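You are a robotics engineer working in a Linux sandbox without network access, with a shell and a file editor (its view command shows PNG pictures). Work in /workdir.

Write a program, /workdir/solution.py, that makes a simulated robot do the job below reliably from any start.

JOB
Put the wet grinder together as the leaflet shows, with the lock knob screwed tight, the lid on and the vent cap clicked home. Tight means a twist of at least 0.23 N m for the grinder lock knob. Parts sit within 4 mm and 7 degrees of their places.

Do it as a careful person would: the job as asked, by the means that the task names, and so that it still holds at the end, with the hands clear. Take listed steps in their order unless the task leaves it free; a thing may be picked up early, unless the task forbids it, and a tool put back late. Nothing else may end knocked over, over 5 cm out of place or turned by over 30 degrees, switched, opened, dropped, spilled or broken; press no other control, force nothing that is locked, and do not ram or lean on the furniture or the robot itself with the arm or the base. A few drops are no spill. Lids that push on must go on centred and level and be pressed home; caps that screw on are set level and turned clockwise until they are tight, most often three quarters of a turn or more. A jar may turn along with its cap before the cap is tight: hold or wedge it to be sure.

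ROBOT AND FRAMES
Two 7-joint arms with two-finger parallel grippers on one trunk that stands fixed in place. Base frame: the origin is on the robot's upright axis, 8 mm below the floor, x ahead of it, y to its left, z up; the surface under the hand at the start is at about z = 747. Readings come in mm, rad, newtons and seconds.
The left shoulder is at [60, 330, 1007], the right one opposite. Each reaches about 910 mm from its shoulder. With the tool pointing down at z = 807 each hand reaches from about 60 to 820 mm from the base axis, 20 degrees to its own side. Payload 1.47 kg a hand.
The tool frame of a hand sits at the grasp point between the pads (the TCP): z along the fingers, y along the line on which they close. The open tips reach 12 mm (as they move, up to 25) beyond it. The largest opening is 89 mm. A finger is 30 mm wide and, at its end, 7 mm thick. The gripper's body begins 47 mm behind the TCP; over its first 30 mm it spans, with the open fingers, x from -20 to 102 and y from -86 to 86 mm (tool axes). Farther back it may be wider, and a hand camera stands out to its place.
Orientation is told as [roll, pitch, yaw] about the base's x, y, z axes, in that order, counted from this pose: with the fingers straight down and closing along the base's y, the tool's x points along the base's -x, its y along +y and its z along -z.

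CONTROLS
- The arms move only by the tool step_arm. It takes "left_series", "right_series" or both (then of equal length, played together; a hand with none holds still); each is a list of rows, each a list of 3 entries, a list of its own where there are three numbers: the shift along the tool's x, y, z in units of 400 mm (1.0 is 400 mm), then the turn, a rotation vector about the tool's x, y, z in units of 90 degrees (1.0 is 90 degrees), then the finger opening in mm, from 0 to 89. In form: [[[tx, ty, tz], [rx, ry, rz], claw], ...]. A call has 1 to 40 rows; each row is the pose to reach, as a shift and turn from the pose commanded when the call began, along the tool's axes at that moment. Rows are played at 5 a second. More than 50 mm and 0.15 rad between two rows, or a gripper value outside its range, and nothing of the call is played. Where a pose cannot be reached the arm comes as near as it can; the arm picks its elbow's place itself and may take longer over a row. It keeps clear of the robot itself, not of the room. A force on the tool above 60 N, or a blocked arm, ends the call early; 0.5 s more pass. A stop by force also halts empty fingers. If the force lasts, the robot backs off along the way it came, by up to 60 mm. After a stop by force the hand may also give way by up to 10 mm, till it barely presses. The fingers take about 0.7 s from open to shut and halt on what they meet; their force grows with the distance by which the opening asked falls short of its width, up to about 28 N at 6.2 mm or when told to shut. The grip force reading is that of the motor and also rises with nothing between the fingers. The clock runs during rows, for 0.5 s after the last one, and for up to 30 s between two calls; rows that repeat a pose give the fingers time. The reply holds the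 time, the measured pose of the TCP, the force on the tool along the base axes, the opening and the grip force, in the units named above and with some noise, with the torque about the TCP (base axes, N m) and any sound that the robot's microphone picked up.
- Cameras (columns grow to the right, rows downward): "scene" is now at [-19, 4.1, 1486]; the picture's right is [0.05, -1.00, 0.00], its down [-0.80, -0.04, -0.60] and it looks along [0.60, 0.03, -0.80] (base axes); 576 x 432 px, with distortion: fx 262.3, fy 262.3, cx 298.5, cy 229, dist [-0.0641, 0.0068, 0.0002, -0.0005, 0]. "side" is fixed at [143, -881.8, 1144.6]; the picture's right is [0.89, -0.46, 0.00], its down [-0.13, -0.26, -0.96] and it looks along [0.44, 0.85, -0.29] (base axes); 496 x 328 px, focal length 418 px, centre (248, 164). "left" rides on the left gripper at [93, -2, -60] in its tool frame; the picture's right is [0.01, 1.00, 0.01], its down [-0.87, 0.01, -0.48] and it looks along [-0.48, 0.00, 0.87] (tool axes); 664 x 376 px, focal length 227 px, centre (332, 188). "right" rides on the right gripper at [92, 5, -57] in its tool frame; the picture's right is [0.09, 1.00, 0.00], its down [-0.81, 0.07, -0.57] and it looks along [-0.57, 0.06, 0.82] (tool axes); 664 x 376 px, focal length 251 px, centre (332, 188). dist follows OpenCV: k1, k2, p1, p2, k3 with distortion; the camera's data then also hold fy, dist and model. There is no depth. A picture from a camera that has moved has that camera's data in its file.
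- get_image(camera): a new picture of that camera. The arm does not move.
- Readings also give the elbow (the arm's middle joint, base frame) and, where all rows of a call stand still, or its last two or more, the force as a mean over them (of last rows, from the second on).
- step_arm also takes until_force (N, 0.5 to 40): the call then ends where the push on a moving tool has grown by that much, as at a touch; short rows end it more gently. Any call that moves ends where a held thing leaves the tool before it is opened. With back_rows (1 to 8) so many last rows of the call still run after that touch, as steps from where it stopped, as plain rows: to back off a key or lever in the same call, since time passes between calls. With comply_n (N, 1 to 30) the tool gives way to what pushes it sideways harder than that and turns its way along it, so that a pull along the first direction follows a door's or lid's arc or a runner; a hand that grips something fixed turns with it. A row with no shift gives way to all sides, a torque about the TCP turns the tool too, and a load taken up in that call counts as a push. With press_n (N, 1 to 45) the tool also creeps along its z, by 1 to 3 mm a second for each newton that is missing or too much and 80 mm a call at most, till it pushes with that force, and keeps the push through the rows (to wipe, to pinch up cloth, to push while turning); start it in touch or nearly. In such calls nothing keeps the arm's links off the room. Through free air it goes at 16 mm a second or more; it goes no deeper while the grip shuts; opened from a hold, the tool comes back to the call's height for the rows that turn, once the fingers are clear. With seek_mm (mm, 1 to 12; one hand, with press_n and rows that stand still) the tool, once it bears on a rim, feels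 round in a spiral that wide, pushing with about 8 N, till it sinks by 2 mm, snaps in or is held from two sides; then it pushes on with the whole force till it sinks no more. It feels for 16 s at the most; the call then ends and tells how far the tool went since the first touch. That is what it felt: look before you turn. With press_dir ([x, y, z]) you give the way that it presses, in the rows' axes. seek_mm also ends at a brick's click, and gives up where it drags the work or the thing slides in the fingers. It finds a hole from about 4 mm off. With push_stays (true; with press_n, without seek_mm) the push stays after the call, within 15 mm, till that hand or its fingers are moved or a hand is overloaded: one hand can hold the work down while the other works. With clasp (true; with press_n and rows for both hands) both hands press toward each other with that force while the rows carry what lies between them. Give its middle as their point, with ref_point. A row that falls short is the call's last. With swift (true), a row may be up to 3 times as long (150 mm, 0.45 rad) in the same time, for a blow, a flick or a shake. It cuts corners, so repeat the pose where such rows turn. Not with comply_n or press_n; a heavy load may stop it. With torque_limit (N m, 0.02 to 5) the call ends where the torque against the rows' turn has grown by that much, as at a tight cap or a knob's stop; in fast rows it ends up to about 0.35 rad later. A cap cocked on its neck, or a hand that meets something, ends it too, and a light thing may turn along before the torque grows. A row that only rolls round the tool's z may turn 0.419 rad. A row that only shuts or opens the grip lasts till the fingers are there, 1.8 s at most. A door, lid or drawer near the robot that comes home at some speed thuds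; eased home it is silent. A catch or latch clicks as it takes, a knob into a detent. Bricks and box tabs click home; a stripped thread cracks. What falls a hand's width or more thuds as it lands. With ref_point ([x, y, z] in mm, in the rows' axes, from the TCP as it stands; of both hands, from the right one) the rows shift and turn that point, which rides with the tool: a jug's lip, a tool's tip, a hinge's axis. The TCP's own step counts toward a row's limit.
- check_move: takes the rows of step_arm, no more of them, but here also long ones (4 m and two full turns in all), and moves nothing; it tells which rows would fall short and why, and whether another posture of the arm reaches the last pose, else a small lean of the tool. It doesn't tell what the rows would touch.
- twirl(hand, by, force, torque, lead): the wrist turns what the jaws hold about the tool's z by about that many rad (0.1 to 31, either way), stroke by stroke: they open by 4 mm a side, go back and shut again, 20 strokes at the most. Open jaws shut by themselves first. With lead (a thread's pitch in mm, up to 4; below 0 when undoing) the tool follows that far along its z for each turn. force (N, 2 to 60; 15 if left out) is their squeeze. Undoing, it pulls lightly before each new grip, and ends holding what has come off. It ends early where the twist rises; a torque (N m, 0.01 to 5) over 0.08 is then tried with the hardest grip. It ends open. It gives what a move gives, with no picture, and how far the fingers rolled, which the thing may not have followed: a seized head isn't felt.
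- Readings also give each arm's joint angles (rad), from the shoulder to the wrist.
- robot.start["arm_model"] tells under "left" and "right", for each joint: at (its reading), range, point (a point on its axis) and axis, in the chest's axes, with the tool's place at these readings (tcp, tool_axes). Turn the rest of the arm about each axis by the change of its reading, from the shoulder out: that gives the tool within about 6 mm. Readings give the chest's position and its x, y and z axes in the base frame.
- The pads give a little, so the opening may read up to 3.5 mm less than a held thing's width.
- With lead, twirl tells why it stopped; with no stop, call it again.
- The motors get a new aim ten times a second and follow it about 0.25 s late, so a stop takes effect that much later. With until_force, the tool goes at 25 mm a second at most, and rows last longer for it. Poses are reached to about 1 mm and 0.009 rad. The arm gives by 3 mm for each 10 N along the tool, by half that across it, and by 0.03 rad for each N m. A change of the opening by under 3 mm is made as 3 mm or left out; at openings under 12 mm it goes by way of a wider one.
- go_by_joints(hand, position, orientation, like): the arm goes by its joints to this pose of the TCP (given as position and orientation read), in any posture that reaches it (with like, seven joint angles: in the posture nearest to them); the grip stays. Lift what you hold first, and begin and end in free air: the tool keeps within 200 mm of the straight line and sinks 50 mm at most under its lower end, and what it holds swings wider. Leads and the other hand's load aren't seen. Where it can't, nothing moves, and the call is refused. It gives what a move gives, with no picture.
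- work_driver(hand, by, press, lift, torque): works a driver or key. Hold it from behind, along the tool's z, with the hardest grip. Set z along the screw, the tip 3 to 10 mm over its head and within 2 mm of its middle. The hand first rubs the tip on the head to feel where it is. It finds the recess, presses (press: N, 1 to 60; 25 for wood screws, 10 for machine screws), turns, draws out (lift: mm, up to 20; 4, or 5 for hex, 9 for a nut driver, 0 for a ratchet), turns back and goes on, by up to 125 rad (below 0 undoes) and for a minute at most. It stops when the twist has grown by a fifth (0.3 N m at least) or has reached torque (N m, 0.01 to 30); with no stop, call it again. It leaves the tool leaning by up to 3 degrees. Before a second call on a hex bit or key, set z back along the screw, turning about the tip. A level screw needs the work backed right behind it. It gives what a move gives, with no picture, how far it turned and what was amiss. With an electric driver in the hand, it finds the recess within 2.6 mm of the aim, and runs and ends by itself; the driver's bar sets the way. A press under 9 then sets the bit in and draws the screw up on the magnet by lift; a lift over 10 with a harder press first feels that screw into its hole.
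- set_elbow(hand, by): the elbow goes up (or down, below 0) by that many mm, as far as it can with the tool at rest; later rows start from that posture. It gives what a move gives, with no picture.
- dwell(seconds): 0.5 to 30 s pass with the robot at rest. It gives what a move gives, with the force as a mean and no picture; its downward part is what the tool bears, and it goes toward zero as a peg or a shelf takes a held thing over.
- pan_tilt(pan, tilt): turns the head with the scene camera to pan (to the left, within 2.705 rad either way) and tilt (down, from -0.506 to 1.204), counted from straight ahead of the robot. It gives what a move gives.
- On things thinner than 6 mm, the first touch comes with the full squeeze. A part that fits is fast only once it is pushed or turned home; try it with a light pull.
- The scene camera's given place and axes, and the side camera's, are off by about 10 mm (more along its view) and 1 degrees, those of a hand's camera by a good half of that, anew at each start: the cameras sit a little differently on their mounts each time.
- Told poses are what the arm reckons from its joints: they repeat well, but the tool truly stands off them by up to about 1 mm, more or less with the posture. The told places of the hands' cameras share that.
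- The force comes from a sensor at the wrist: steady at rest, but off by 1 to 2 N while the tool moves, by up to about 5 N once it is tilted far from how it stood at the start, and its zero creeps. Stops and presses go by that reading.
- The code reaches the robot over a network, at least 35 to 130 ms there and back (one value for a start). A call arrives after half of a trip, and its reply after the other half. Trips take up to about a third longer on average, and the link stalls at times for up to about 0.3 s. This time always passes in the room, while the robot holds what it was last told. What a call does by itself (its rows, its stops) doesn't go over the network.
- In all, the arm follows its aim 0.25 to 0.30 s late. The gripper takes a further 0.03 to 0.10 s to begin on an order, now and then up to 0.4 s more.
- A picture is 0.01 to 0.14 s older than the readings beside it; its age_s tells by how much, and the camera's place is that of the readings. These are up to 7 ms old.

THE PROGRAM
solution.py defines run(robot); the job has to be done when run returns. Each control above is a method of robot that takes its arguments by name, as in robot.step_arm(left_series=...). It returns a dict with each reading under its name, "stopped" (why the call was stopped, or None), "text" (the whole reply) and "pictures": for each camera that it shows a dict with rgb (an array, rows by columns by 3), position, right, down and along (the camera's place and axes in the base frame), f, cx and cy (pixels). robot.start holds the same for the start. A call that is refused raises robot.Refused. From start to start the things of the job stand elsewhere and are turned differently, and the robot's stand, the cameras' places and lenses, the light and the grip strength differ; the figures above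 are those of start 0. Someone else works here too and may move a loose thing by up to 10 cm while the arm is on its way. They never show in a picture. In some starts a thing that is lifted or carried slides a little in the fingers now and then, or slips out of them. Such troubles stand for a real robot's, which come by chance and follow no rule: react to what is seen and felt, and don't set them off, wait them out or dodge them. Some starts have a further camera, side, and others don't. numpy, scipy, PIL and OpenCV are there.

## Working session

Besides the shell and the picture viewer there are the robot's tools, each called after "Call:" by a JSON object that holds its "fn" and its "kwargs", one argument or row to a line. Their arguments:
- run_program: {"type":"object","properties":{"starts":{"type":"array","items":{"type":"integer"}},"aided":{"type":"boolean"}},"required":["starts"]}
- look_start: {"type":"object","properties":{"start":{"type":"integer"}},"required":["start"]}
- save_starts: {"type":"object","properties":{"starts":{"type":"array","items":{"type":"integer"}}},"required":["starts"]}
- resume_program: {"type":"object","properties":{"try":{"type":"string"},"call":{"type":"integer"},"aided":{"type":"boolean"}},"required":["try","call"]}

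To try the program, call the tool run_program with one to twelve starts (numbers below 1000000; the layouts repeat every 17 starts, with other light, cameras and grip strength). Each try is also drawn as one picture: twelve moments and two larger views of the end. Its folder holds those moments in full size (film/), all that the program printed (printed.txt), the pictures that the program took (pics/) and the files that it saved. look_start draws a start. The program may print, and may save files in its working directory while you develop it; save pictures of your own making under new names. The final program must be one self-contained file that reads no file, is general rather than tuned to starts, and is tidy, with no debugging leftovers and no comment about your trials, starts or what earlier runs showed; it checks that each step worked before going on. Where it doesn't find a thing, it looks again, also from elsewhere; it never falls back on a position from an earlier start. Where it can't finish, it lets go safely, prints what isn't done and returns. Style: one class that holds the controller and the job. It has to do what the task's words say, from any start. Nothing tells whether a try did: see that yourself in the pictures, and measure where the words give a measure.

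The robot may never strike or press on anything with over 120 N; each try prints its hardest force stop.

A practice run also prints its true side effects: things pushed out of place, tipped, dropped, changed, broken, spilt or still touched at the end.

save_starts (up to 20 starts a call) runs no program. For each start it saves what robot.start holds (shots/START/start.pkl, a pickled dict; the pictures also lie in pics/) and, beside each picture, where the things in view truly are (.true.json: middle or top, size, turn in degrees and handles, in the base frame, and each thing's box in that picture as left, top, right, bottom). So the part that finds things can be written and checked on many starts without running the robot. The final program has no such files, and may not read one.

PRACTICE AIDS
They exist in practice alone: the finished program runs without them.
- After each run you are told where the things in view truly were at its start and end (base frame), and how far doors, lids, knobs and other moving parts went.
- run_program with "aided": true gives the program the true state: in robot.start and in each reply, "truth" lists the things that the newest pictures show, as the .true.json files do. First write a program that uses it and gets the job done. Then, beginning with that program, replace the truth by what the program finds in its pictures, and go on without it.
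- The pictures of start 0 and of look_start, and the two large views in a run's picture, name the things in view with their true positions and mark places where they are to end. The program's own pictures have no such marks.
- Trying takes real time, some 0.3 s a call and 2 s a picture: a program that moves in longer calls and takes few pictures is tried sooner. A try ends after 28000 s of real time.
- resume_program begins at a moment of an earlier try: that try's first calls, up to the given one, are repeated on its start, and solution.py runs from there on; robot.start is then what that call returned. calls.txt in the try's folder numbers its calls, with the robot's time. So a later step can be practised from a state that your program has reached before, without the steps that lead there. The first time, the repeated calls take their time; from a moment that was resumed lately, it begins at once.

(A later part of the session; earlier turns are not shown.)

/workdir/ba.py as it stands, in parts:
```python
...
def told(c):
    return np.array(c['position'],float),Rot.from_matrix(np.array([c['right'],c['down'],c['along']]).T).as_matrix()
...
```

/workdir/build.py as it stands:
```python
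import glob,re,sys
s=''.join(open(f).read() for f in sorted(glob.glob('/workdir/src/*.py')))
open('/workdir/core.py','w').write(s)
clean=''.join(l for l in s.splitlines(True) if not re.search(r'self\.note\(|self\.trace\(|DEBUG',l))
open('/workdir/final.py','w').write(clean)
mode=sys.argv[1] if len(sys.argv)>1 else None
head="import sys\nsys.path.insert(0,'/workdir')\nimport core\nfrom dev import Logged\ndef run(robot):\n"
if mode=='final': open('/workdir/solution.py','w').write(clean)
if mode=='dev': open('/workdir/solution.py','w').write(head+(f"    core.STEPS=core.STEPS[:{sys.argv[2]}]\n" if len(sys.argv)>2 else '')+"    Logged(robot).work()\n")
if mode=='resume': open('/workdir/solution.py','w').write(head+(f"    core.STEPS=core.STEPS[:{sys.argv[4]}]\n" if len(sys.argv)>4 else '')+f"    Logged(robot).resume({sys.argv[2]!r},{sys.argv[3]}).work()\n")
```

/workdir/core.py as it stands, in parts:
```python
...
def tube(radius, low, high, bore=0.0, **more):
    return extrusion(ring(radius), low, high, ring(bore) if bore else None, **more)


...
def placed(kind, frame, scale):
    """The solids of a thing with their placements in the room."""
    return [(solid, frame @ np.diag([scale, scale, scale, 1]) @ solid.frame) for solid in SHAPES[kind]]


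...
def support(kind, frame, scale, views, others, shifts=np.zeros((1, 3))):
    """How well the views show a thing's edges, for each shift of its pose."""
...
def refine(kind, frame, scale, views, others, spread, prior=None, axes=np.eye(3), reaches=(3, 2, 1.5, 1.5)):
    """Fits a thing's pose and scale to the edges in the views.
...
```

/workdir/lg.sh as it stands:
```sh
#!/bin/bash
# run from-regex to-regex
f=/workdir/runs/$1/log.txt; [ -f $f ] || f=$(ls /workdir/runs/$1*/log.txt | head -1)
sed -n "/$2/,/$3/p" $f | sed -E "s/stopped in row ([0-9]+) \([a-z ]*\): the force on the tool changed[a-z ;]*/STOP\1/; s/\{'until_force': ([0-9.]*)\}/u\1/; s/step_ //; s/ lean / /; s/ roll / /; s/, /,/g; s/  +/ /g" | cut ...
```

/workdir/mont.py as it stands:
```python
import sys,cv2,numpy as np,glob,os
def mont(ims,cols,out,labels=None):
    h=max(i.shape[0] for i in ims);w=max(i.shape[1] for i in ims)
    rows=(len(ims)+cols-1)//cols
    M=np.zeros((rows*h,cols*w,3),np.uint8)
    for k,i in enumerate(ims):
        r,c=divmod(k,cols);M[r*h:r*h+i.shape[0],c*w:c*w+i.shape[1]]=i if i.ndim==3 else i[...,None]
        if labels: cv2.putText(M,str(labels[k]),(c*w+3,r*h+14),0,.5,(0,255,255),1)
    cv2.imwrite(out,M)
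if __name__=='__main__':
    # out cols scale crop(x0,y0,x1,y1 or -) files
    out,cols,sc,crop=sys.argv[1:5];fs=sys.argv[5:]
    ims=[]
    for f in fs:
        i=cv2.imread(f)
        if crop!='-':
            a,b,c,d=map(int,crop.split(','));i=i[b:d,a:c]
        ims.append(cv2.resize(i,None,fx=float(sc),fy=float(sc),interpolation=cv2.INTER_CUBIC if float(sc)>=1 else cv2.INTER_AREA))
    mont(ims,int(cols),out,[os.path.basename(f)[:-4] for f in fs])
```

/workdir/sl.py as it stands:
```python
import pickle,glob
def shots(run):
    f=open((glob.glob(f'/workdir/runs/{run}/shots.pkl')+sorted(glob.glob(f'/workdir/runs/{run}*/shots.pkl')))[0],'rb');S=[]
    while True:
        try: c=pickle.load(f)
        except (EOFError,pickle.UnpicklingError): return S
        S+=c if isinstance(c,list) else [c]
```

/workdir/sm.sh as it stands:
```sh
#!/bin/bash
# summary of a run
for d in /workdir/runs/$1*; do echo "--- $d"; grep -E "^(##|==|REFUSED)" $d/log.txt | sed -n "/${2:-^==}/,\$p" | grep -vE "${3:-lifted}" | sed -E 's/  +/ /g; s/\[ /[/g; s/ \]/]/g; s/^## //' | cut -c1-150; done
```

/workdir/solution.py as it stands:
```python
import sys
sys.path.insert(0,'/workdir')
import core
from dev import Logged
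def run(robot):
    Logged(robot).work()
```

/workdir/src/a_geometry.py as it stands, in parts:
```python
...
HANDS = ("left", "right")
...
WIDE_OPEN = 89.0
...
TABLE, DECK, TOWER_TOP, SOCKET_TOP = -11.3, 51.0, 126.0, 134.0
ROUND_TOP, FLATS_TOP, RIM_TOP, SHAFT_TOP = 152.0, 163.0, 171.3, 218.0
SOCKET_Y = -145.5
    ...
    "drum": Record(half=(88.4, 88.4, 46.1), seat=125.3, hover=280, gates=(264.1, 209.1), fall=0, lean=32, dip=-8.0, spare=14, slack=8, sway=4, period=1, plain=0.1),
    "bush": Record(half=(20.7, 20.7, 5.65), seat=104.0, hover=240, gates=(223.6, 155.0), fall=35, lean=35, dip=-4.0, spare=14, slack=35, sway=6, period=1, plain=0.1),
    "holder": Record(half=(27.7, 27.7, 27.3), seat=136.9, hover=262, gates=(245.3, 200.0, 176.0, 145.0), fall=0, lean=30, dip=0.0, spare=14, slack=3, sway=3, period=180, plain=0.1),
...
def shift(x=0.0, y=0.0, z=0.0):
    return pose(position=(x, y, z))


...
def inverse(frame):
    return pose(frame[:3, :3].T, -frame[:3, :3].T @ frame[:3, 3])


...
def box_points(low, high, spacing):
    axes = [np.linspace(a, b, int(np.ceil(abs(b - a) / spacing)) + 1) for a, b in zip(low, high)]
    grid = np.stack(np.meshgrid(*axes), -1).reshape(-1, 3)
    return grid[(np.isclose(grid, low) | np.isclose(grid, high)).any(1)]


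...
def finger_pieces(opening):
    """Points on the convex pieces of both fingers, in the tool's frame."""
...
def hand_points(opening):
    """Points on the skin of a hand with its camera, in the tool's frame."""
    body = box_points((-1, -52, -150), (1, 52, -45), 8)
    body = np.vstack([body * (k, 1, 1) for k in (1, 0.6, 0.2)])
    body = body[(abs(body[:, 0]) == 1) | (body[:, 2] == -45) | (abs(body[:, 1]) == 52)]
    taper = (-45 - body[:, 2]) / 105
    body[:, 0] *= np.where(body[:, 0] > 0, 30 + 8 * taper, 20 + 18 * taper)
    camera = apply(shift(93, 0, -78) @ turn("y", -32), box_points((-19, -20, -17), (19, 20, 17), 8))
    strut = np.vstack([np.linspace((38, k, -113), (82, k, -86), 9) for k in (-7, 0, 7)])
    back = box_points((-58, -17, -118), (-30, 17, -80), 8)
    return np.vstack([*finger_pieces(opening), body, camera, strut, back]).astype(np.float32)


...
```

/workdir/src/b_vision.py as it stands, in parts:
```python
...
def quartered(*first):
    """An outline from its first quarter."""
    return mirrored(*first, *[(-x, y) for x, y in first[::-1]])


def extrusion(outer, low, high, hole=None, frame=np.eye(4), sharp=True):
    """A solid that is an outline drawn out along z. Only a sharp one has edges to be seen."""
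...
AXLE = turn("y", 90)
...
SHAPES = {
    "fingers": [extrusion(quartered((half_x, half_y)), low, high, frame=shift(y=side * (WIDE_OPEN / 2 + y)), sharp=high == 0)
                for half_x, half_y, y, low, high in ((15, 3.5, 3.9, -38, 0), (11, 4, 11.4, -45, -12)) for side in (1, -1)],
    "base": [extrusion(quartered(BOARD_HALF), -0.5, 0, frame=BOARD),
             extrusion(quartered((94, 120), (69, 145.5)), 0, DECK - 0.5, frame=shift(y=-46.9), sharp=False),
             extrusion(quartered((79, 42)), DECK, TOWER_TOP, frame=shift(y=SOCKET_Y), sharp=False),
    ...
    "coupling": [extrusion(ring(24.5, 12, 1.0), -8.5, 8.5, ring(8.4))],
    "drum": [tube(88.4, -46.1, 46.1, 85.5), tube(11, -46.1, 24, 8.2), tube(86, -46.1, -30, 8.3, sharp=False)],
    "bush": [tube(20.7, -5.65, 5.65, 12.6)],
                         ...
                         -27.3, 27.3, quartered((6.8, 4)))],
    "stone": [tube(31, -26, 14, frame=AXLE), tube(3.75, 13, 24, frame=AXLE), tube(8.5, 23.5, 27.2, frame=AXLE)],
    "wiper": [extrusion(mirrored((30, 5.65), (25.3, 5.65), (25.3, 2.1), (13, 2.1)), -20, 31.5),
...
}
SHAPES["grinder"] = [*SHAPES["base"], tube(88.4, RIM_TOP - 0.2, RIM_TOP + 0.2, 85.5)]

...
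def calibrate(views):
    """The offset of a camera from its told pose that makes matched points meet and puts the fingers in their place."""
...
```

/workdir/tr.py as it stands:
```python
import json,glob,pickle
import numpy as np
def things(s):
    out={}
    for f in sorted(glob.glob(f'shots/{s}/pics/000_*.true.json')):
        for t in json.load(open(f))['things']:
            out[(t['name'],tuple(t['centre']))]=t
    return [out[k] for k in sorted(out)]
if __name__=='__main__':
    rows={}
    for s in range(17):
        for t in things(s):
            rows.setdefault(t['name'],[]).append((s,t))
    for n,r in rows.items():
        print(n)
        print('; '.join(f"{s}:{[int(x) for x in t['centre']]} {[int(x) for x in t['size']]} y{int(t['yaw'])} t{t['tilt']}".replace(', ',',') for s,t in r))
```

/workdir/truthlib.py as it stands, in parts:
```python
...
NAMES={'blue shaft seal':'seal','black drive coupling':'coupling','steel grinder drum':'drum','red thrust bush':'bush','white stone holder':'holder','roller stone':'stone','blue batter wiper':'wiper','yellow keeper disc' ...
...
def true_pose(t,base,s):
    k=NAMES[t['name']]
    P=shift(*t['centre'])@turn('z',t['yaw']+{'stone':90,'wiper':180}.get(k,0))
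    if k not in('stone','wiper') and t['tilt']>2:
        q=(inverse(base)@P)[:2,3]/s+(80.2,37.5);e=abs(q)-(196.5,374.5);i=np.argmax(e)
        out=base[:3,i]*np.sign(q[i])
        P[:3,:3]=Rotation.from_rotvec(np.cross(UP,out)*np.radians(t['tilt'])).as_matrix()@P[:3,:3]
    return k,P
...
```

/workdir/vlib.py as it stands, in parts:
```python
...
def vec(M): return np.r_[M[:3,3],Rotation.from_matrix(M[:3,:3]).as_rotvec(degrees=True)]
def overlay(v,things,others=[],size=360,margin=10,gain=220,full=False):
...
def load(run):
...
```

Call:
{"fn": "run_program", "kwargs": {
  "starts": [0,4],
  "aided": true
}}

```text
start 0: the program ran to its end; ended at 1029 s after 562 calls; force stops 0; side effects: none; picture: runs/023_start0/film.png
truly, at the start (base frame, mm): blue shaft seal middle [533.0, 343.0, 764.0], turned 130.0 degrees; black drive coupling middle [377.0, 147.0, 764.0], turned -71.0 degrees; steel grinder drum middle [698.0, 341.0, 805.0], turned 119.0 degrees; red thrust bush middle [440.0, 281.0, 764.0], turned 101.0 degrees; white stone holder middle [529.0, 211.0, 786.0], turned 165.0 degrees; roller stone middle [503.0, 106.0, 790.0], turned -1.0 degrees; blue batter wiper middle [508.0, -55.0, 790.0], turned -178.0 degrees; roller stone middle [501.0, 16.0, 790.0], turned 179.0 degrees; blue batter wiper middle [505.0, -122.0, 791.0], turned 179.0 degrees; yellow keeper disc middle [422.0, -343.0, 764.0], turned -62.0 degrees; pressure spring middle [470.0, -336.0, 769.0], turned -67.0 degrees; brass spring collar middle [535.0, -434.0, 753.0], turned -107.0 degrees; clear grinder lid middle [663.0, -310.0, 780.0], turned 108.0 degrees; grinder lock knob middle [368.0, -166.0, 761.0], turned -19.0 degrees; white vent cap middle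 [437.0, -273.0, 766.0], turned 66.0 degrees; wet grinder base middle [659.0, -41.0, 868.0], turned -91.0 degrees
truly, at the end (base frame, mm): blue shaft seal middle [660.0, 6.0, 816.0], turned 121.0 degrees; black drive coupling middle [661.0, 6.0, 830.0], turned 52.0 degrees; steel grinder drum middle [660.0, 6.0, 884.0], turned 74.0 degrees; red thrust bush middle [661.0, 6.0, 863.0], turned -134.0 degrees; white stone holder middle [661.0, 6.0, 896.0], turned -91.0 degrees; roller stone middle [661.0, -39.0, 888.0], turned 0.0 degrees; blue batter wiper middle [508.0, -55.0, 790.0], turned -178.0 degrees; roller stone middle [663.0, 52.0, 888.0], turned 178.0 degrees; blue batter wiper middle [505.0, -123.0, 791.0], turned 179.0 degrees; yellow keeper disc middle [422.0, -344.0, 764.0], turned -62.0 degrees; pressure spring middle [470.0, -336.0, 769.0], turned -67.0 degrees; brass spring collar middle [535.0, -434.0, 753.0], turned -107.0 degrees; clear grinder lid middle [663.0, -310.0, 780.0], turned 108.0 degrees; grinder lock knob middle [368.0, -166.0, 761.0], turned -19.0 degrees; white vent cap middle [437.0, -273.0, 766.0], turned 66.0 degrees
Trying again: the stone is not where it was.
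Trying again: no hold takes the stone to its place.
Trying again: no hold takes the stone to its place.
Trying again: the stone is not where it was.
Trying again: the stone is not where it was.
Trying again: the stone is not where it was.
Trying again: the stone is not where it was.
Trying again: no hold takes the stone to its place.
Trying again: the stone is not where it was.
Stopped because the stone could not be put on. Not done: stone, wiper, wiper, keeper, spring, collar, knob, vent, lid.

start 4: the program ran to its end; ended at 1536 s after 1074 calls; force stops 0; side effects: none; picture: runs/023_start4/film.png
truly, at the start (base frame, mm): blue shaft seal middle [401.0, 243.0, 748.0], turned 163.0 degrees; black drive coupling middle [373.0, 361.0, 740.0], turned -125.0 degrees; steel grinder drum middle [594.0, 335.0, 788.0], turned -173.0 degrees; red thrust bush middle [290.0, 321.0, 737.0], turned -176.0 degrees; white stone holder middle [321.0, 233.0, 770.0], turned -12.0 degrees; roller stone middle [450.0, 102.0, 773.0], turned 5.0 degrees; blue batter wiper middle [462.0, -62.0, 774.0], turned -165.0 degrees; roller stone middle [458.0, 12.0, 773.0], turned -175.0 degrees; blue batter wiper middle [473.0, -109.0, 774.0], turned -167.0 degrees; yellow keeper disc middle [510.0, -277.0, 748.0], turned 172.0 degrees; pressure spring middle [402.0, -348.0, 753.0], turned -123.0 degrees; brass spring collar middle [408.0, -414.0, 748.0], turned -87.0 degrees; clear grinder lid middle [681.0, -276.0, 764.0], turned -5.0 degrees; grinder lock knob middle [391.0, -180.0, 755.0], turned 3.0 degrees; white vent cap middle [551.0, -387.0, 750.0], turned -172.0 degrees; green work board middle [541.0, -25.0, 743.0], turned -85.0 degrees
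truly, at the end (base frame, mm): blue shaft seal middle [617.0, 19.0, 800.0], turned 143.0 degrees; black drive coupling middle [617.0, 19.0, 814.0], turned -127.0 degrees; steel grinder drum middle [617.0, 20.0, 868.0], turned 43.0 degrees; red thrust bush middle [617.0, 21.0, 847.0], turned 74.0 degrees; white stone holder middle [321.0, 233.0, 770.0], turned -12.0 degrees; roller stone middle [450.0, 102.0, 773.0], turned 5.0 degrees; blue batter wiper middle [461.0, -62.0, 774.0], turned -165.0 degrees; roller stone middle [458.0, 12.0, 773.0], turned -175.0 degrees; blue batter wiper middle [472.0, -109.0, 774.0], turned -167.0 degrees; yellow keeper disc middle [509.0, -277.0, 748.0], turned 172.0 degrees; pressure spring middle [402.0, -348.0, 753.0], turned -123.0 degrees; brass spring collar middle [407.0, -414.0, 748.0], turned -87.0 degrees; clear grinder lid middle [681.0, -276.0, 764.0], turned -5.0 degrees; grinder lock knob middle [391.0, -180.0, 755.0], turned 3.0 degrees; white vent cap middle [551.0, -387.0, 750.0], turned -172.0 degrees
Trying again: the bush sticks above its place.
Trying again: the bush sticks above its place.
Trying again: the bush sticks above its place.
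Trying again: the bush sticks above its place.
Trying again: the bush sticks above its place.
Trying again: the bush sticks above its place.
Trying again: the fingers met something at the bush.
Trying again: the fingers met something at the bush.
Trying again: the fingers met something at the bush.
Stopped because the bush could not be put on. Not done: bush, holder, stone, stone, wiper, wiper, keeper, spring, collar, knob, vent, lid.
```

```bash
cd /workdir; ./sm.sh 023_start0 | head -78; ./sm.sh 023_start4 | head -52
```

```text
--- /workdir/runs/023_start0
== 42 seal 0 sim 59.6 real 76
45 p12 sight seal 0.64 [-132.9 333.9 5.6] t 0.0 err [-0. -0.5 -1.1] tilt 0
48 p13 sight seal 0.59 [-133. 334.2 5.6] t 0.0 err [-0.1 -0.1 -1.1] tilt 0
57 p14 held seal 0.25 [9.4 34. 270.] t 0.1 moved [-0.2 -0.6 -0.] err [0.1 -0.8 -0.8] tilt 0
57 p14 base base 0.56 [-0.9 -0.9 -0.] t 0.0
59 seal hover [0.2 0.6 239.7] err [-0.5 -0.9 -1.1] tilt 0 yaw 112.0
70 seal lowered True 67.5 [0.6 -0.1 124.2] err [-0.1 -0.6 -1.6] tilt 0 yaw 113.0
79 p15 base base 0.39 [1.5 0.4 0.] t 0.0
79 p15 seated seal 0.43 [0. 0. 124.1] t 0.0 moved [0. 0. 67.3] err [0.7 -0. -1.6] tilt 0
105 seal lowered True 0.6 [-0.4 -0. 57.5] err [0.2 -1.1 -1.3] tilt 0 yaw 119.0
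114 p16 base base 0.42 [0.4 -0.1 0.] t 0.0
114 p16 seated seal 0.44 [0.1 0.2 56.7] t 0.0 moved [0.1 0.2 -0.1] err [1.2 -1. -2.1] tilt 1
== 114 coupling 0 sim 203.0 real 281
118 p17 sight coupling 0.4 [-287.1 136.6 5.2] t 21.6 err [-0.7 0.5 -1.5] tilt 23
121 p18 sight coupling 0.39 [-287.2 136.6 5.2] t 21.7 err [-0.7 0.4 -1.5] tilt 23
129 p19 held coupling 0.37 [-17.3 29.9 273.] t 0.1 moved [0.2 -0.3 -0.] err [0.2 -0.9 -0.8] tilt 2
129 p19 base base 0.56 [-0.9 0.2 -0.] t 0.0
131 coupling hover [0.3 -0.3 243.3] err [0.4 -0.2 -1.5] tilt 2 yaw 44.0
136 coupling lowered True 36.0 [0.1 0.1 107.3] err [0.2 -0.8 -0.5] tilt 1 yaw 44.0
144 p20 base base 0.4 [0.9 -0.3 0.] t 0.0
144 p20 seated coupling 0.33 [-0. -0.1 71.1] t 0.0 moved [-0. -0.1 0.1] err [0.9 -0.3 -1.7] tilt 0
== 144 drum 0 sim 248.8 real 335
148 p21 sight drum 0.36 [31.1 338.7 46.1] t 0.0 err [-1. 2.9 -1.7] tilt 0
151 p22 sight drum 0.35 [34.3 337.7 46.1] t 0.0 err [2.2 1.8 -1.7] tilt 0
154 p23 sight drum 0.36 [34.1 337.7 46.1] t 0.0 err [2. 1.8 -1.7] tilt 0
157 p24 sight drum 0.34 [33.9 337.7 46.1] t 0.0 err [1.8 1.8 -1.7] tilt 0
166 p25 held drum 0.34 [-36.9 1.1 307.9] t 0.5 moved [-1.7 0. -0.] err [1.1 -0.5 3.2] tilt 5
168 drum hover [-0.6 0.2 280.1] err [0.4 -0. 3.4] tilt 4 yaw 74.0
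187 drum lowered True 6.5 [1.1 0.1 131.9] err [1.1 -0.2 5.1] tilt 0 yaw 74.0
195 p26 base base 0.41 [-0.5 0.2 -0.] t 0.0
195 p26 seated drum 0.38 [-0.1 0.1 128.3] t 0.2 moved [-0.1 0.1 3.] err [-0.6 0.1 1.5] tilt 0
239 drum lowered True -8.0 [1.3 0.6 117.8] err [1.8 0.5 -9.] tilt 0 yaw 74.0
247 p27 base base 0.39 [0.3 -0.1 0.] t 0.0
247 p27 seated drum 0.31 [0. 0. 127.6] t 0.2 moved [0. 0. 2.3] err [0.8 -0.1 0.9] tilt 0
== 247 bush 0 sim 402.9 real 738
252 p28 sight bush 0.67 [-226.1 271. 5.6] t 0.0 err [-0.3 0.1 -1.1] tilt 0
255 p29 sight bush 0.65 [-226.3 270.8 5.6] t 0.0 err [-0.4 -0.1 -1.1] tilt 0
REFUSED the robot refused a move (it found no way there; nothing moved) {'hand': 'left', 'position': [619.5084651218585, 6.67850772661018, 1051.071960
265 p30 held bush 0.48 [-35.2 -0.4 270.3] t 0.3 moved [-0.2 0. 0.] err [0.6 0.2 -0.4] tilt 0
265 p30 base base 0.45 [0.9 0. -0.] t 0.0
267 bush hover [0.2 0.3 240.1] err [0.9 0.3 -1.6] tilt 0 yaw -139.0
275 bush lowered True 21.0 [-0.5 0.2 124.9] err [0.2 0.1 -0.9] tilt 1 yaw -138.0
283 p31 base base 0.35 [0.4 -0.8 0.] t 0.0
283 p31 seated bush 0.31 [0. 0. 101.1] t 0.0 moved [0. 0. -2.9] err [2.1 -0.9 -4.6] tilt 0
== 283 holder 0 sim 453.8 real 811
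287 p32 sight holder 0.38 [-136.4 203. 27.3] t 0.0 err [-0.5 -0.4 -1.5] tilt 0 yaw 165.5 165.0
290 p33 sight holder 0.34 [-136.3 203.1 27.3] t 0.0 err [-0.4 -0.3 -1.5] tilt 0 yaw 165.2 165.0
299 p34 held holder 0.34 [-35.1 0.6 291.7] t 0.1 moved [0.2 -0. 0.] err [1. 0.3 -1.1] tilt 0 yaw -91.4 -92.0
299 p34 base base 0.5 [-0.2 1. -0.] t 0.0
301 holder hover [-0.2 0.2 262.1] err [0.8 0.3 -0.7] tilt 0 yaw -91.0
324 holder lowered True -0.0 [-0.6 -0.7 137.1] err [0.3 -0.6 -1.7] tilt 0 yaw -91.0
332 p35 base base 0.34 [0.6 -1.1 0.] t 0.0
332 p35 seated holder 0.3 [-0.1 -0. 135.4] t 0.0 moved [-0.1 0. -1.5] err [1.4 -1. -3.4] tilt 0 yaw 89.0 -91.0
== 332 stone 90 sim 519.9 real 1016
336 p36 sight stone 0.19 [-160.9 8.9 31.] t 0.0 err [-0.3 2. -0.8] tilt 90 yaw -90.4 179.0
339 p37 sight stone 0.2 [-160.9 9.2 31.] t 0.0 err [-0.2 2.2 -0.8] tilt 90 yaw -91.3 179.0
343 p38 sight stone 0.18 [-161.2 8.9 31.] t 0.0 err [-0.5 1.9 -0.8] tilt 90 yaw -91.2 179.0
346 p39 sight stone 0.2 [-161.1 9. 31.] t 0.0 err [-0.4 2.1 -0.8] tilt 90 yaw -91.1 179.0
356 p40 held stone 0.26 [0.1 82.1 248.2] t 0.1 moved [-0. 0.1 -0.] err [0.1 2.1 -1.5] tilt 90 yaw -91.1 179.0
356 p40 base base 0.4 [-1.1 2.9 -0.] t 0.0
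356 p40 sight holder 0.4 [-0.9 -2.1 136.9] t 0.0 err [-0.5 -0.2 -1.9] tilt 0 yaw 89.0 -91.0
358 stone hover [-0.4 44.6 217.7] err [0.8 1.5 -1.] tilt 90 yaw 179.0
366 stone lowered True 0.3 [-0.9 44.3 129.6] err [0.3 1.3 -1.2] tilt 90 yaw 178.0
374 p41 base base 0.37 [0.7 -4.1 0.] t 0.0
374 p41 seated stone 0.07 [-0.9 44.4 133.6] t 0.0 moved [0. -0. 4.4] err [-2.1 -2.9 2.8] tilt 90 yaw -92.2 177.0
378 p42 base base 0.35 [0.2 0.8 0.] t 0.0
378 p42 seated stone 0.1 [-0.9 44.4 133.1] t 0.0 moved [0. 0. 3.9] err [-1.9 -2. 2.3] tilt 90 yaw -92.7 177.0
392 stone lowered True 4.6 [-0. 44.4 133.9] err [-0. -2.1 3.2] tilt 90 yaw 179.0
400 p43 base base 0.34 [0.3 -0.7 0.] t 0.0
400 p43 seated stone 0.1 [-0.9 44.4 131.3] t 0.0 moved [0. -0. 2.1] err [-0.7 -1.8 0.6] tilt 90 yaw -92.7 178.0
== 400 stone -90 sim 622.6 real 1200
405 p44 sight stone 0.2 [-160. 96.6 31.] t 0.0 err [1.2 -2.7 -0.8] tilt 90 yaw 88.8 -1.0
408 p45 sight stone 0.22 [-160.2 96.6 31.] t 0.0 err [1. -2.7 -0.8] tilt 90 yaw 89.3 -1.0
417 p46 held stone 0.2 [-0.4 -84.2 247.8] t 0.1 moved [-0. -0.8 0.] err [0.5 -3.3 -1.] tilt 90 yaw 89.0 -1.0
417 p46 base base 0.4 [-1.7 -1.4 0.] t 0.0
417 p46 sight holder 0.34 [0.6 2.4 136.9] t 0.0 err [0.4 -0.1 -1.9] tilt 0 yaw 88.1 -92.0
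419 stone hover [0. -44.2 218.1] err [0.9 -2.7 -1.7] tilt 90 yaw -2.0
--- /workdir/runs/023_start4
== 42 seal 0 sim 58.0 real 76
45 p12 sight seal 0.66 [-195.6 240.3 5.6] t 0.0 err [-0.8 -0.3 -1.3] tilt 0
48 p13 sight seal 0.64 [-195.6 240.2 5.6] t 0.0 err [-0.7 -0.4 -1.3] tilt 0
57 p14 held seal 0.41 [17.3 29.9 269.7] t 0.2 moved [-0.1 -0.2 -0.] err [-0.3 0.1 -0.8] tilt 0
57 p14 base base 0.56 [-0.1 -1. -0.] t 0.0
59 seal hover [-0.4 -0. 239.9] err [-0.3 -0.4 -0.6] tilt 0 yaw 153.0
70 seal lowered True 69.2 [0.2 -0.6 125.9] err [-0.6 0.1 -0.9] tilt 0 yaw 153.0
79 p15 base base 0.43 [0.9 -0.2 0.] t 0.0
79 p15 seated seal 0.46 [0. 0. 125.8] t 0.0 moved [0. 0. 69.1] err [0. 0.6 -1.] tilt 0
105 seal lowered True 0.4 [1.4 2.6 57.4] err [1.1 2.2 -1.5] tilt 0 yaw 143.0
114 p16 base base 0.54 [0.5 -0.1 0.] t 0.0
114 p16 seated seal 0.51 [0.1 0.1 56.9] t 0.0 moved [0.1 0.2 0.1] err [0.5 -0.4 -2.] tilt 0
== 114 coupling 0 sim 201.9 real 274
118 p17 sight coupling 0.45 [-214.7 361.6 -2.8] t 0.0 err [-1.4 -0.1 -1.8] tilt 0
121 p18 sight coupling 0.43 [-214.4 361.2 -2.8] t 0.0 err [-1.1 -0.5 -1.8] tilt 0
130 p19 held coupling 0.39 [17.6 31.4 272.2] t 0.2 moved [0. 0.1 -0.] err [0.1 0.3 -1.3] tilt 0
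130 p19 base base 0.54 [-1. 1.2 0.] t 0.0
132 coupling hover [-0. 0.5 242.8] err [-0.7 -0. -0.8] tilt 0 yaw -131.0
141 coupling lowered True 36.0 [-0. -0.7 108.2] err [-0.6 -0.2 -0.6] tilt 0 yaw -131.0
149 p20 base base 0.44 [0.9 -1. 0.] t 0.0
149 p20 seated coupling 0.37 [-0. -0.1 70.9] t 0.0 moved [-0. -0.1 -0.1] err [0.3 0.6 -2.] tilt 0
== 149 drum 0 sim 255.9 real 342
153 p21 sight drum 0.34 [2.8 319.1 46.1] t 0.0 err [-1.6 3.2 -0.8] tilt 0
156 p22 sight drum 0.35 [2.5 319.1 46.1] t 0.0 err [-1.9 3.3 -0.8] tilt 0
159 p23 sight drum 0.32 [3.3 319.2 46.1] t 0.0 err [-1.1 3.4 -0.8] tilt 0
168 p24 held drum 0.25 [-18.6 32.9 308.9] t 0.2 moved [-1.5 2.1 0.] err [-0.2 0.7 -1.6] tilt 3
170 drum hover [-0.1 0.6 280.4] err [0.2 0.3 -1.] tilt 3 yaw 46.0
194 drum lowered True 1.0 [0.2 -0.4 126.3] err [0.6 0.2 -0.4] tilt 0 yaw 49.0
202 p25 base base 0.4 [-0.2 0.4 0.] t 0.0
202 p25 seated drum 0.38 [-0.1 0. 128.] t 0.2 moved [-0.1 0. 2.7] err [0. 1. 1.2] tilt 0
== 202 bush 0 sim 328.1 real 484
207 p26 sight bush 0.52 [-298.3 329.4 -4.3] t 1.1 err [0.9 0.9 -0.2] tilt 0
210 p27 sight bush 0.46 [-298.1 329.4 -4.3] t 1.1 err [1.2 0.9 -0.3] tilt 0
219 p28 held bush 0.32 [-30.3 -17.4 270.] t 0.2 moved [0.3 0.2 -0.] err [0.4 0.9 0.5] tilt 1
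219 p28 base base 0.38 [-1.1 1.2 0.] t 0.0
221 bush hover [-0.5 -0.2 240.2] err [0.5 0.8 0.7] tilt 1 yaw -143.0
270 bush lowered False 47.1 [-0. -1.6 150.7] err [1. 0.4 0.] tilt 1 yaw -143.0
274 p29 held bush 0.33 [-28.9 -18.4 269.8] t 0.0 moved [-0. -0. -0.] err [0.7 1.1 0.3] tilt 1
274 p29 base base 0.39 [0.9 -0. 0.] t 0.0
276 bush hover [-0.1 -0.1 239.7] err [0.7 1. 0.2] tilt 1 yaw -142.0
324 bush lowered False 47.2 [0.1 -0.5 151.3] err [1. 0.6 0.6] tilt 1 yaw -142.0
325 SETBACK the bush sticks above its place
343 p32 base base 0.62 [-0.5 -0.9 0.] t 0.0
343 p32 find w0.68 next[] bush 0.69 [-298.4 330.2 -2.9] t 0.6 err [-0.2 0.7 1.1] tilt 0
346 p33 sight bush 0.58 [-299.3 330.8 -2.9] t 0.6 err [-1.1 1.2 1.1] tilt 0
349 p34 sight bush 0.5 [-299.3 330.6 -2.9] t 0.6 err [-1.1 1. 1.1] tilt 0
358 p35 held bush 0.36 [-30.5 17.6 270.4] t 0.0 moved [-0.7 0.3 0.] err [0.4 1. 0.9] tilt 0
358 p35 base base 0.41 [-0.1 -1.9 0.] t 0.0
360 bush hover [0.4 0. 240.] err [0.9 0.4 1.4] tilt 0 yaw 10.0
405 bush lowered False 47.2 [0.5 -0.1 150.6] err [1. 0.2 0.9] tilt 0 yaw 10.0
409 p36 held bush 0.36 [-30.7 20.1 269.9] t 0.2 moved [-0. 0. 0.] err [1.1 0.6 1.4] tilt 1
```

```bash
cd /workdir && ./lg.sh 023_start4 "^## 221" "^238 " 150; cat > ov.py <<'E'
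from vlib import *
# run kind:shot ...   overlay of the belief stored with the NEXT shot (or given by trace)
run=sys.argv[1];V,F,s=load(run);ims=[];lab=[]
for a in sys.argv[2:]:
    k,n=a.split(':');n=int(n);v=V[n]
    B,s,parts,arms=pickle.loads(v.belief)
    P=min([true_pose(t,B,s)[1] for t in v.truth if NAMES.get(t['name'])==k],key=lambda P:np.linalg.norm((P-v.tool)[:3,3]))
    ims.append(overlay(v,[(k,shift(z=-1.2)@P,s)],size=390,margin=25));lab.append(a)
mont(ims,4,'v/a.png',lab)
E
python ov.py 023_start0 drum:21 drum:22 drum:25 drum:26 bush:31 holder:35 stone:37 stone:40 stone:41 stone:42 stone:43 stone:47
```

```text
## 221 bush hover [ -0.5 -0.2 240.2] err [0.5 0.8 0.7] tilt 1 yaw -143.0
222 354.1 r [617.1 21.2 990.3] az 35 15 0 F [-0.6,-0.5,-0.4] [0.09,-0.1,0.0] o 41.2 23.5 u3 
223 355.7 r [616.9 21. 983.2] az 35 15 0 F [-0.2,-0.7,0.1] [0.1,-0.03,0.01] o 41.2 23.9 u3 
224 358.9 r [616.7 21.1 922.3] az 35 15 0 F [0.2,-0.2,0.0] [0.04,0.02,0.02] o 41.2 23.1 u3 
225 360.9 r [618.2 20.3 917.2] az 35 15 0 F [0.3,-1.0,0.5] [0.08,-0.07,0.01] o 41.2 23.4 u3 STOP6
226 361.9 r [618. 20.8 917.3] az 35 15 -0 F [1.2,-1.8,2.7] [0.0,-0.1,0.01] o 41.2 23.6 
227 364.0 r [617.3 20.4 914.1] az 35 15 -0 F [0.6,-1.6,2.4] [0.11,-0.02,0.02] o 41.2 23.9 
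228 366.0 r [617.3 20.7 914. ] az 35 16 0 F [-4.4,-4.2,8.6] [0.08,-0.4,-0.12] o 41.2 23.2 
229 368.0 r [617.1 20.3 913.9] az 35 16 -0 F [0.4,-1.7,6.4] [0.04,-0.19,-0.11] o 41.2 23.3 
230 369.1 r [617.1 19.9 914. ] az 35 16 -0 F [2.7,-2.0,1.2] [0.19,-0.25,0.0] o 41.2 23.2 
231 370.1 r [617.1 19.9 914. ] az 35 16 -0 F [3.6,-0.6,1.0] [0.1,-0.1,0.02] o 41.2 24.0 u3 STOP2
232 371.1 r [617.1 19.9 914. ] az 35 15 -0 F [-0.3,-3.8,3.5] [0.25,-0.55,0.01] o 41.2 24.0 
233 373.3 r [617.2 20. 914.1] az 35 15 0 F [0.0,-2.7,6.0] [0.2,-0.16,-0.08] o 41.2 23.5 
234 375.2 r [617.1 20. 914. ] az 35 15 0 F [3.2,-1.2,5.1] [0.05,-0.15,-0.05] o 41.2 23.5 
235 377.2 r [617.2 20.1 914.1] az 35 15 0 F [-0.9,-3.1,6.3] [0.19,-0.55,-0.09] o 41.2 24.0 
236 379.2 r [617.2 20.4 914.1] az 35 15 -0 F [-0.6,-2.3,8.2] [0.04,-0.2,-0.13] o 41.2 23.7 
237 380.0 r [617.3 20.1 914.2] az 35 15 0 F [2.0,-2.7,1.5] [0.19,-0.19,0.01] o 41.2 23.9 
238 380.8 r [617.4 20.3 914.2] az 35 15 0 F [2.0,-3.0,1.0] [0.14,-0.22,0.0] o 41.2 23.2 u6 
```

View /workdir/v/a.png

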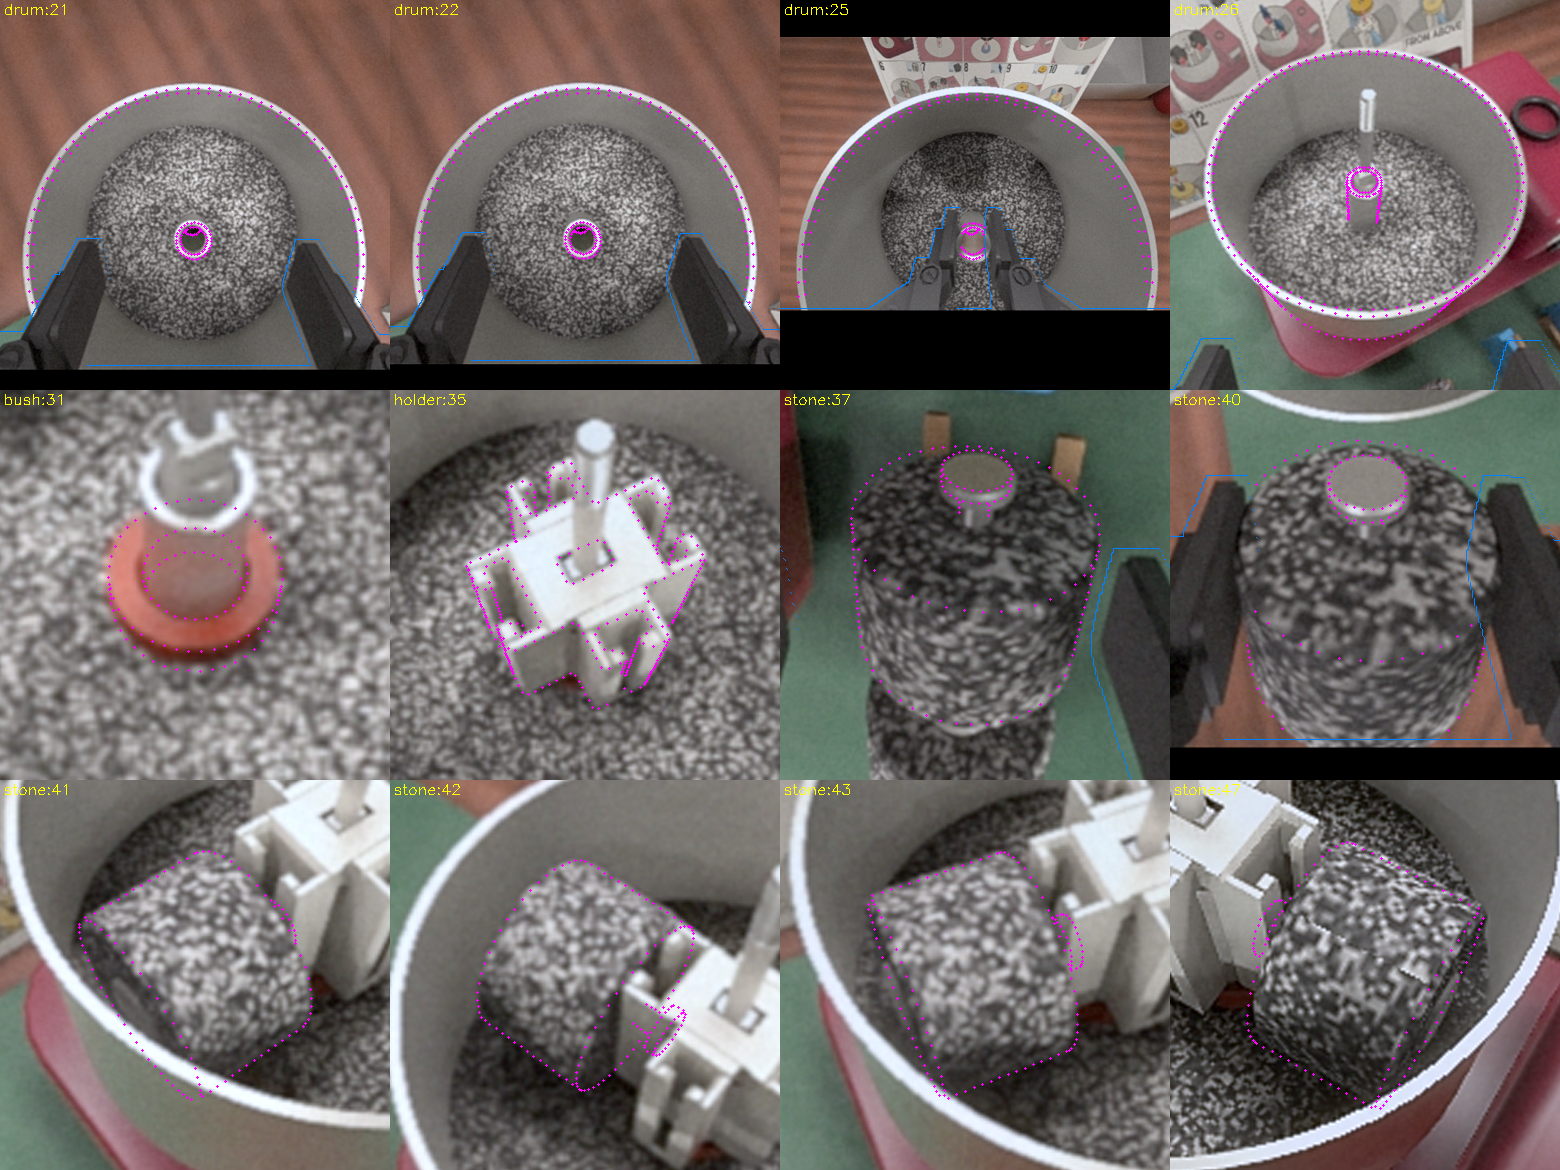

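```bash
cd /workdir && cat > t12.py <<'E'
from vlib import *
for run,ids,close in (('023_start0',(26,27,30,31,34,35,40,41,42,46,47),(21,22)),('023_start4',(25,28,29,35,36),(21,23))):
    V,F,s=load(run);print(run,s,F[:3,3])
    W=[V[i] for i in ids];D=F@shift(z=125.3*s)
    F2,_=refine('base',F,s,W,placed('drum',D,s),(5,5,5,0,0,1,0));print(' base',vec(inverse(F)@F2))
    for nm,sh in (('rim',[tube(88.4,-.1,.1,85.5)]),('out',[tube(89.4,-.1,.1)]),('in',[tube(85.5,-.1,.1)])):
        SHAPES['x']=sh;COLOURS['x']=COLOURS['base']
        G,k=refine('x',F2@shift(z=172.3*s),s,W,[],(5,5,5,1,1,0,.05),reaches=(2,1.5,1.5,1.5));print('  ',nm,vec(inverse(F2)@G)/s,round(k/s,4),support('x',G,k,W,[]))
    P=[p.pose for p in pickle.loads(V[12].belief)[2] if p.kind=='drum'][0];W=V[:12]+[V[i] for i in close]
    for nm,sh,z in (('rim',[tube(88.4,-.1,.1,85.5)],47),('tube',[tube(11,-.1,.1,8.2)],24)):
        SHAPES['x']=sh
        G,k=refine('x',P@shift(z=z*s),s,W,[],(5,5,5,0,0,0,.05),reaches=(3,2,1.5,1.5));print('   loose',nm,vec(inverse(P)@G)/s,round(k/s,4),support('x',G,k,W,[]))
E
python t12.py
```

```text
023_start0 1.0000501681502592 [660.13   6.42 757.23]
 base [ 0.81 -0.27  0.24  0.    0.   -0.06]
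   rim [  0.92   1.33 172.11  -0.63  -0.01   0.  ] 1.003 [0.38]
   out [ -0.06  -0.14 172.35   0.12   0.37   0.  ] 1.0096 [0.56]
   in [ -0.89   0.27 172.99  -0.05   0.11   0.  ] 1.0086 [0.56]
   loose rim [-0.24 -0.02 47.1  -0.   -0.    0.  ] 1.0115 [0.44]
   loose tube [ 0.51  0.64 23.75  0.   -0.   -0.  ] 0.93 [0.38]
023_start4 1.0018411560520233 [617.1   20.7  741.01]
 base [ 0.17 -0.3  -0.22  0.    0.   -0.  ]
   rim [ -0.37   0.79 174.02   0.66  -0.57   0.  ] 0.9931 [0.37]
   out [  1.21  -0.51 172.78  -0.17   1.48  -0.  ] 1.0068 [0.56]
   in [  0.6   -0.61 173.98   0.18   0.38   0.  ] 1.0065 [0.58]
   loose rim [-0.05  0.74 45.95  0.    0.    0.  ] 1.0071 [0.47]
   loose tube [ 0.59  0.35 23.84  0.   -0.    0.  ] 0.9544 [0.4]
```

```bash
cd /workdir && python - <<'E'
p='src/b_vision.py';s=open(p).read()
s=s.replace('"drum": [tube(88.4, -46.1, 46.1, 85.5), tube(11, -46.1, 24, 8.2), tube(86, -46.1, -30, 8.3, sharp=False)]','"drum": [tube(90, 46.8, 47.2, 86.2), tube(88.4, -46.1, 47, 86.4), tube(10.7, -46.1, 23.8, 7.7),\n             tube(87, -46.1, -27, 7.9, sharp=False)]')
s=s.replace('tube(88.4, RIM_TOP - 0.2, RIM_TOP + 0.2, 85.5)','tube(90, RIM_TOP - 0.2, RIM_TOP + 0.2, 86.2)')
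s=s.replace('"stone": [tube(31, -26, 14, frame=AXLE), tube(3.75, 13, 24, frame=AXLE)','"stone": [tube(31, -24.5, 12.5, frame=AXLE), tube(28.5, -27, 15, frame=AXLE),\n              tube(3.75, 13, 24, frame=AXLE)')
open(p,'w').write(s)
p='src/a_geometry.py';s=open(p).read()
s=s.replace("163.0, 171.3, 218.0","163.0, 172.3, 218.0")
s=s.replace('''    return np.vstack([*finger_pieces(opening), body, camera,''','''    palm = box_points((-20, -20, -45), (30, 20, -45), 4)
    return np.vstack([*finger_pieces(opening), body, palm, camera,''')
s=s.replace("fall=35, lean=35, dip=-4.0, spare=14, slack=35","fall=45, lean=35, dip=-4.0, spare=14, slack=48")
open(p,'w').write(s)
E
python build.py; cat > t13.py <<'E'
from vlib import *
y=float(sys.argv[1]);E=[]
SHAPES['fingers']=[extrusion(quartered((half_x, half_y)), low, high, frame=shift(y=side * (WIDE_OPEN / 2 + yy)), sharp=high == 0) for half_x, half_y, yy, low, high in ((15, 3.5, y, -38, 0), (11, 4, y+7.5, -45, -12)) for side in (1, -1)]
for run in ('019_start1','019_start3','019_start4','019_start5','017_start2','017_start7','017_start10','021_start0','023_start0','023_start4'):
    V,F,s=load(run);V=[v for v in V if 'survey' in v.tag];e=[]
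    T=[true_pose(t,F,s) for v in V for t in v.truth if t['name'] in NAMES]
    T={k:P for k,P in T if k in('keeper','vent','bush','seal','collar') and P[2,2]>.999}
    for h in HANDS:
        W=[v for v in V if v.cam==h];M=calibrate(W)
        for v in W: v.camera=v.told@M
        e.append(np.mean([(refine(k,P,s,W,[],(5,5,5,0,0,0,0))[0]-P)[:3,3] for k,P in T.items()],0))
    E.append(np.r_[e[0],e[1]])
print(y);print(np.array(E).T.round(1));print(np.mean(E,0),np.std(E,0))
E
(python t13.py 3.9 > v/o1.txt & python t13.py 4.4 > v/o2.txt; wait); cat v/o1.txt v/o2.txt
```

```text
3.9
[[ 0.5 -1.8  0.   1.2  0.6  0.3  0.7 -0.  -0.1  0.3]
 [ 0.   1.2  0.8 -1.2 -0.1 -0.5 -0.3  0.9  0.6  1.1]
 [-1.4 -1.6 -2.4 -1.4 -1.  -1.1 -0.4  0.  -0.8 -1.7]
 [ 0.1 -1.9 -0.5  0.6  0.6  1.1  0.2  0.3 -0.   0.3]
 [-0.2  0.5  0.5  0.5 -0.1  1.  -0.6 -1.1 -1.   0.4]
 [-3.  -1.5 -1.  -0.9  0.2 -1.7 -0.  -1.6 -1.8 -0.8]]
[ 0.17  0.25 -1.18  0.08 -0.01 -1.22] [0.74 0.75 0.66 0.78 0.66 0.89]
4.4
[[ 0.4 -1.7  0.   1.3  0.6  0.3  0.8  0.  -0.1  0.4]
 [ 0.   0.6  1.1 -1.5  0.1 -0.5 -0.2  1.   0.7  0.6]
 [ 0.4 -1.3 -0.3 -1.8  0.3 -0.5  0.9  1.5  1.  -1.8]
 [ 0.6 -1.6  0.   0.6  0.6  1.2  0.5  0.6  0.   0.5]
 [ 0.2  0.3  0.1  0.3  1.2  0.8  0.2 -0.8 -1.   0.6]
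 [-0.6  1.1 -0.8 -1.4 -0.1 -0.1 -2.6  1.3 -0.7  0.1]]
[ 0.21  0.18 -0.18  0.32  0.17 -0.37] [0.75 0.75 1.14 0.7  0.63 1.08]
```

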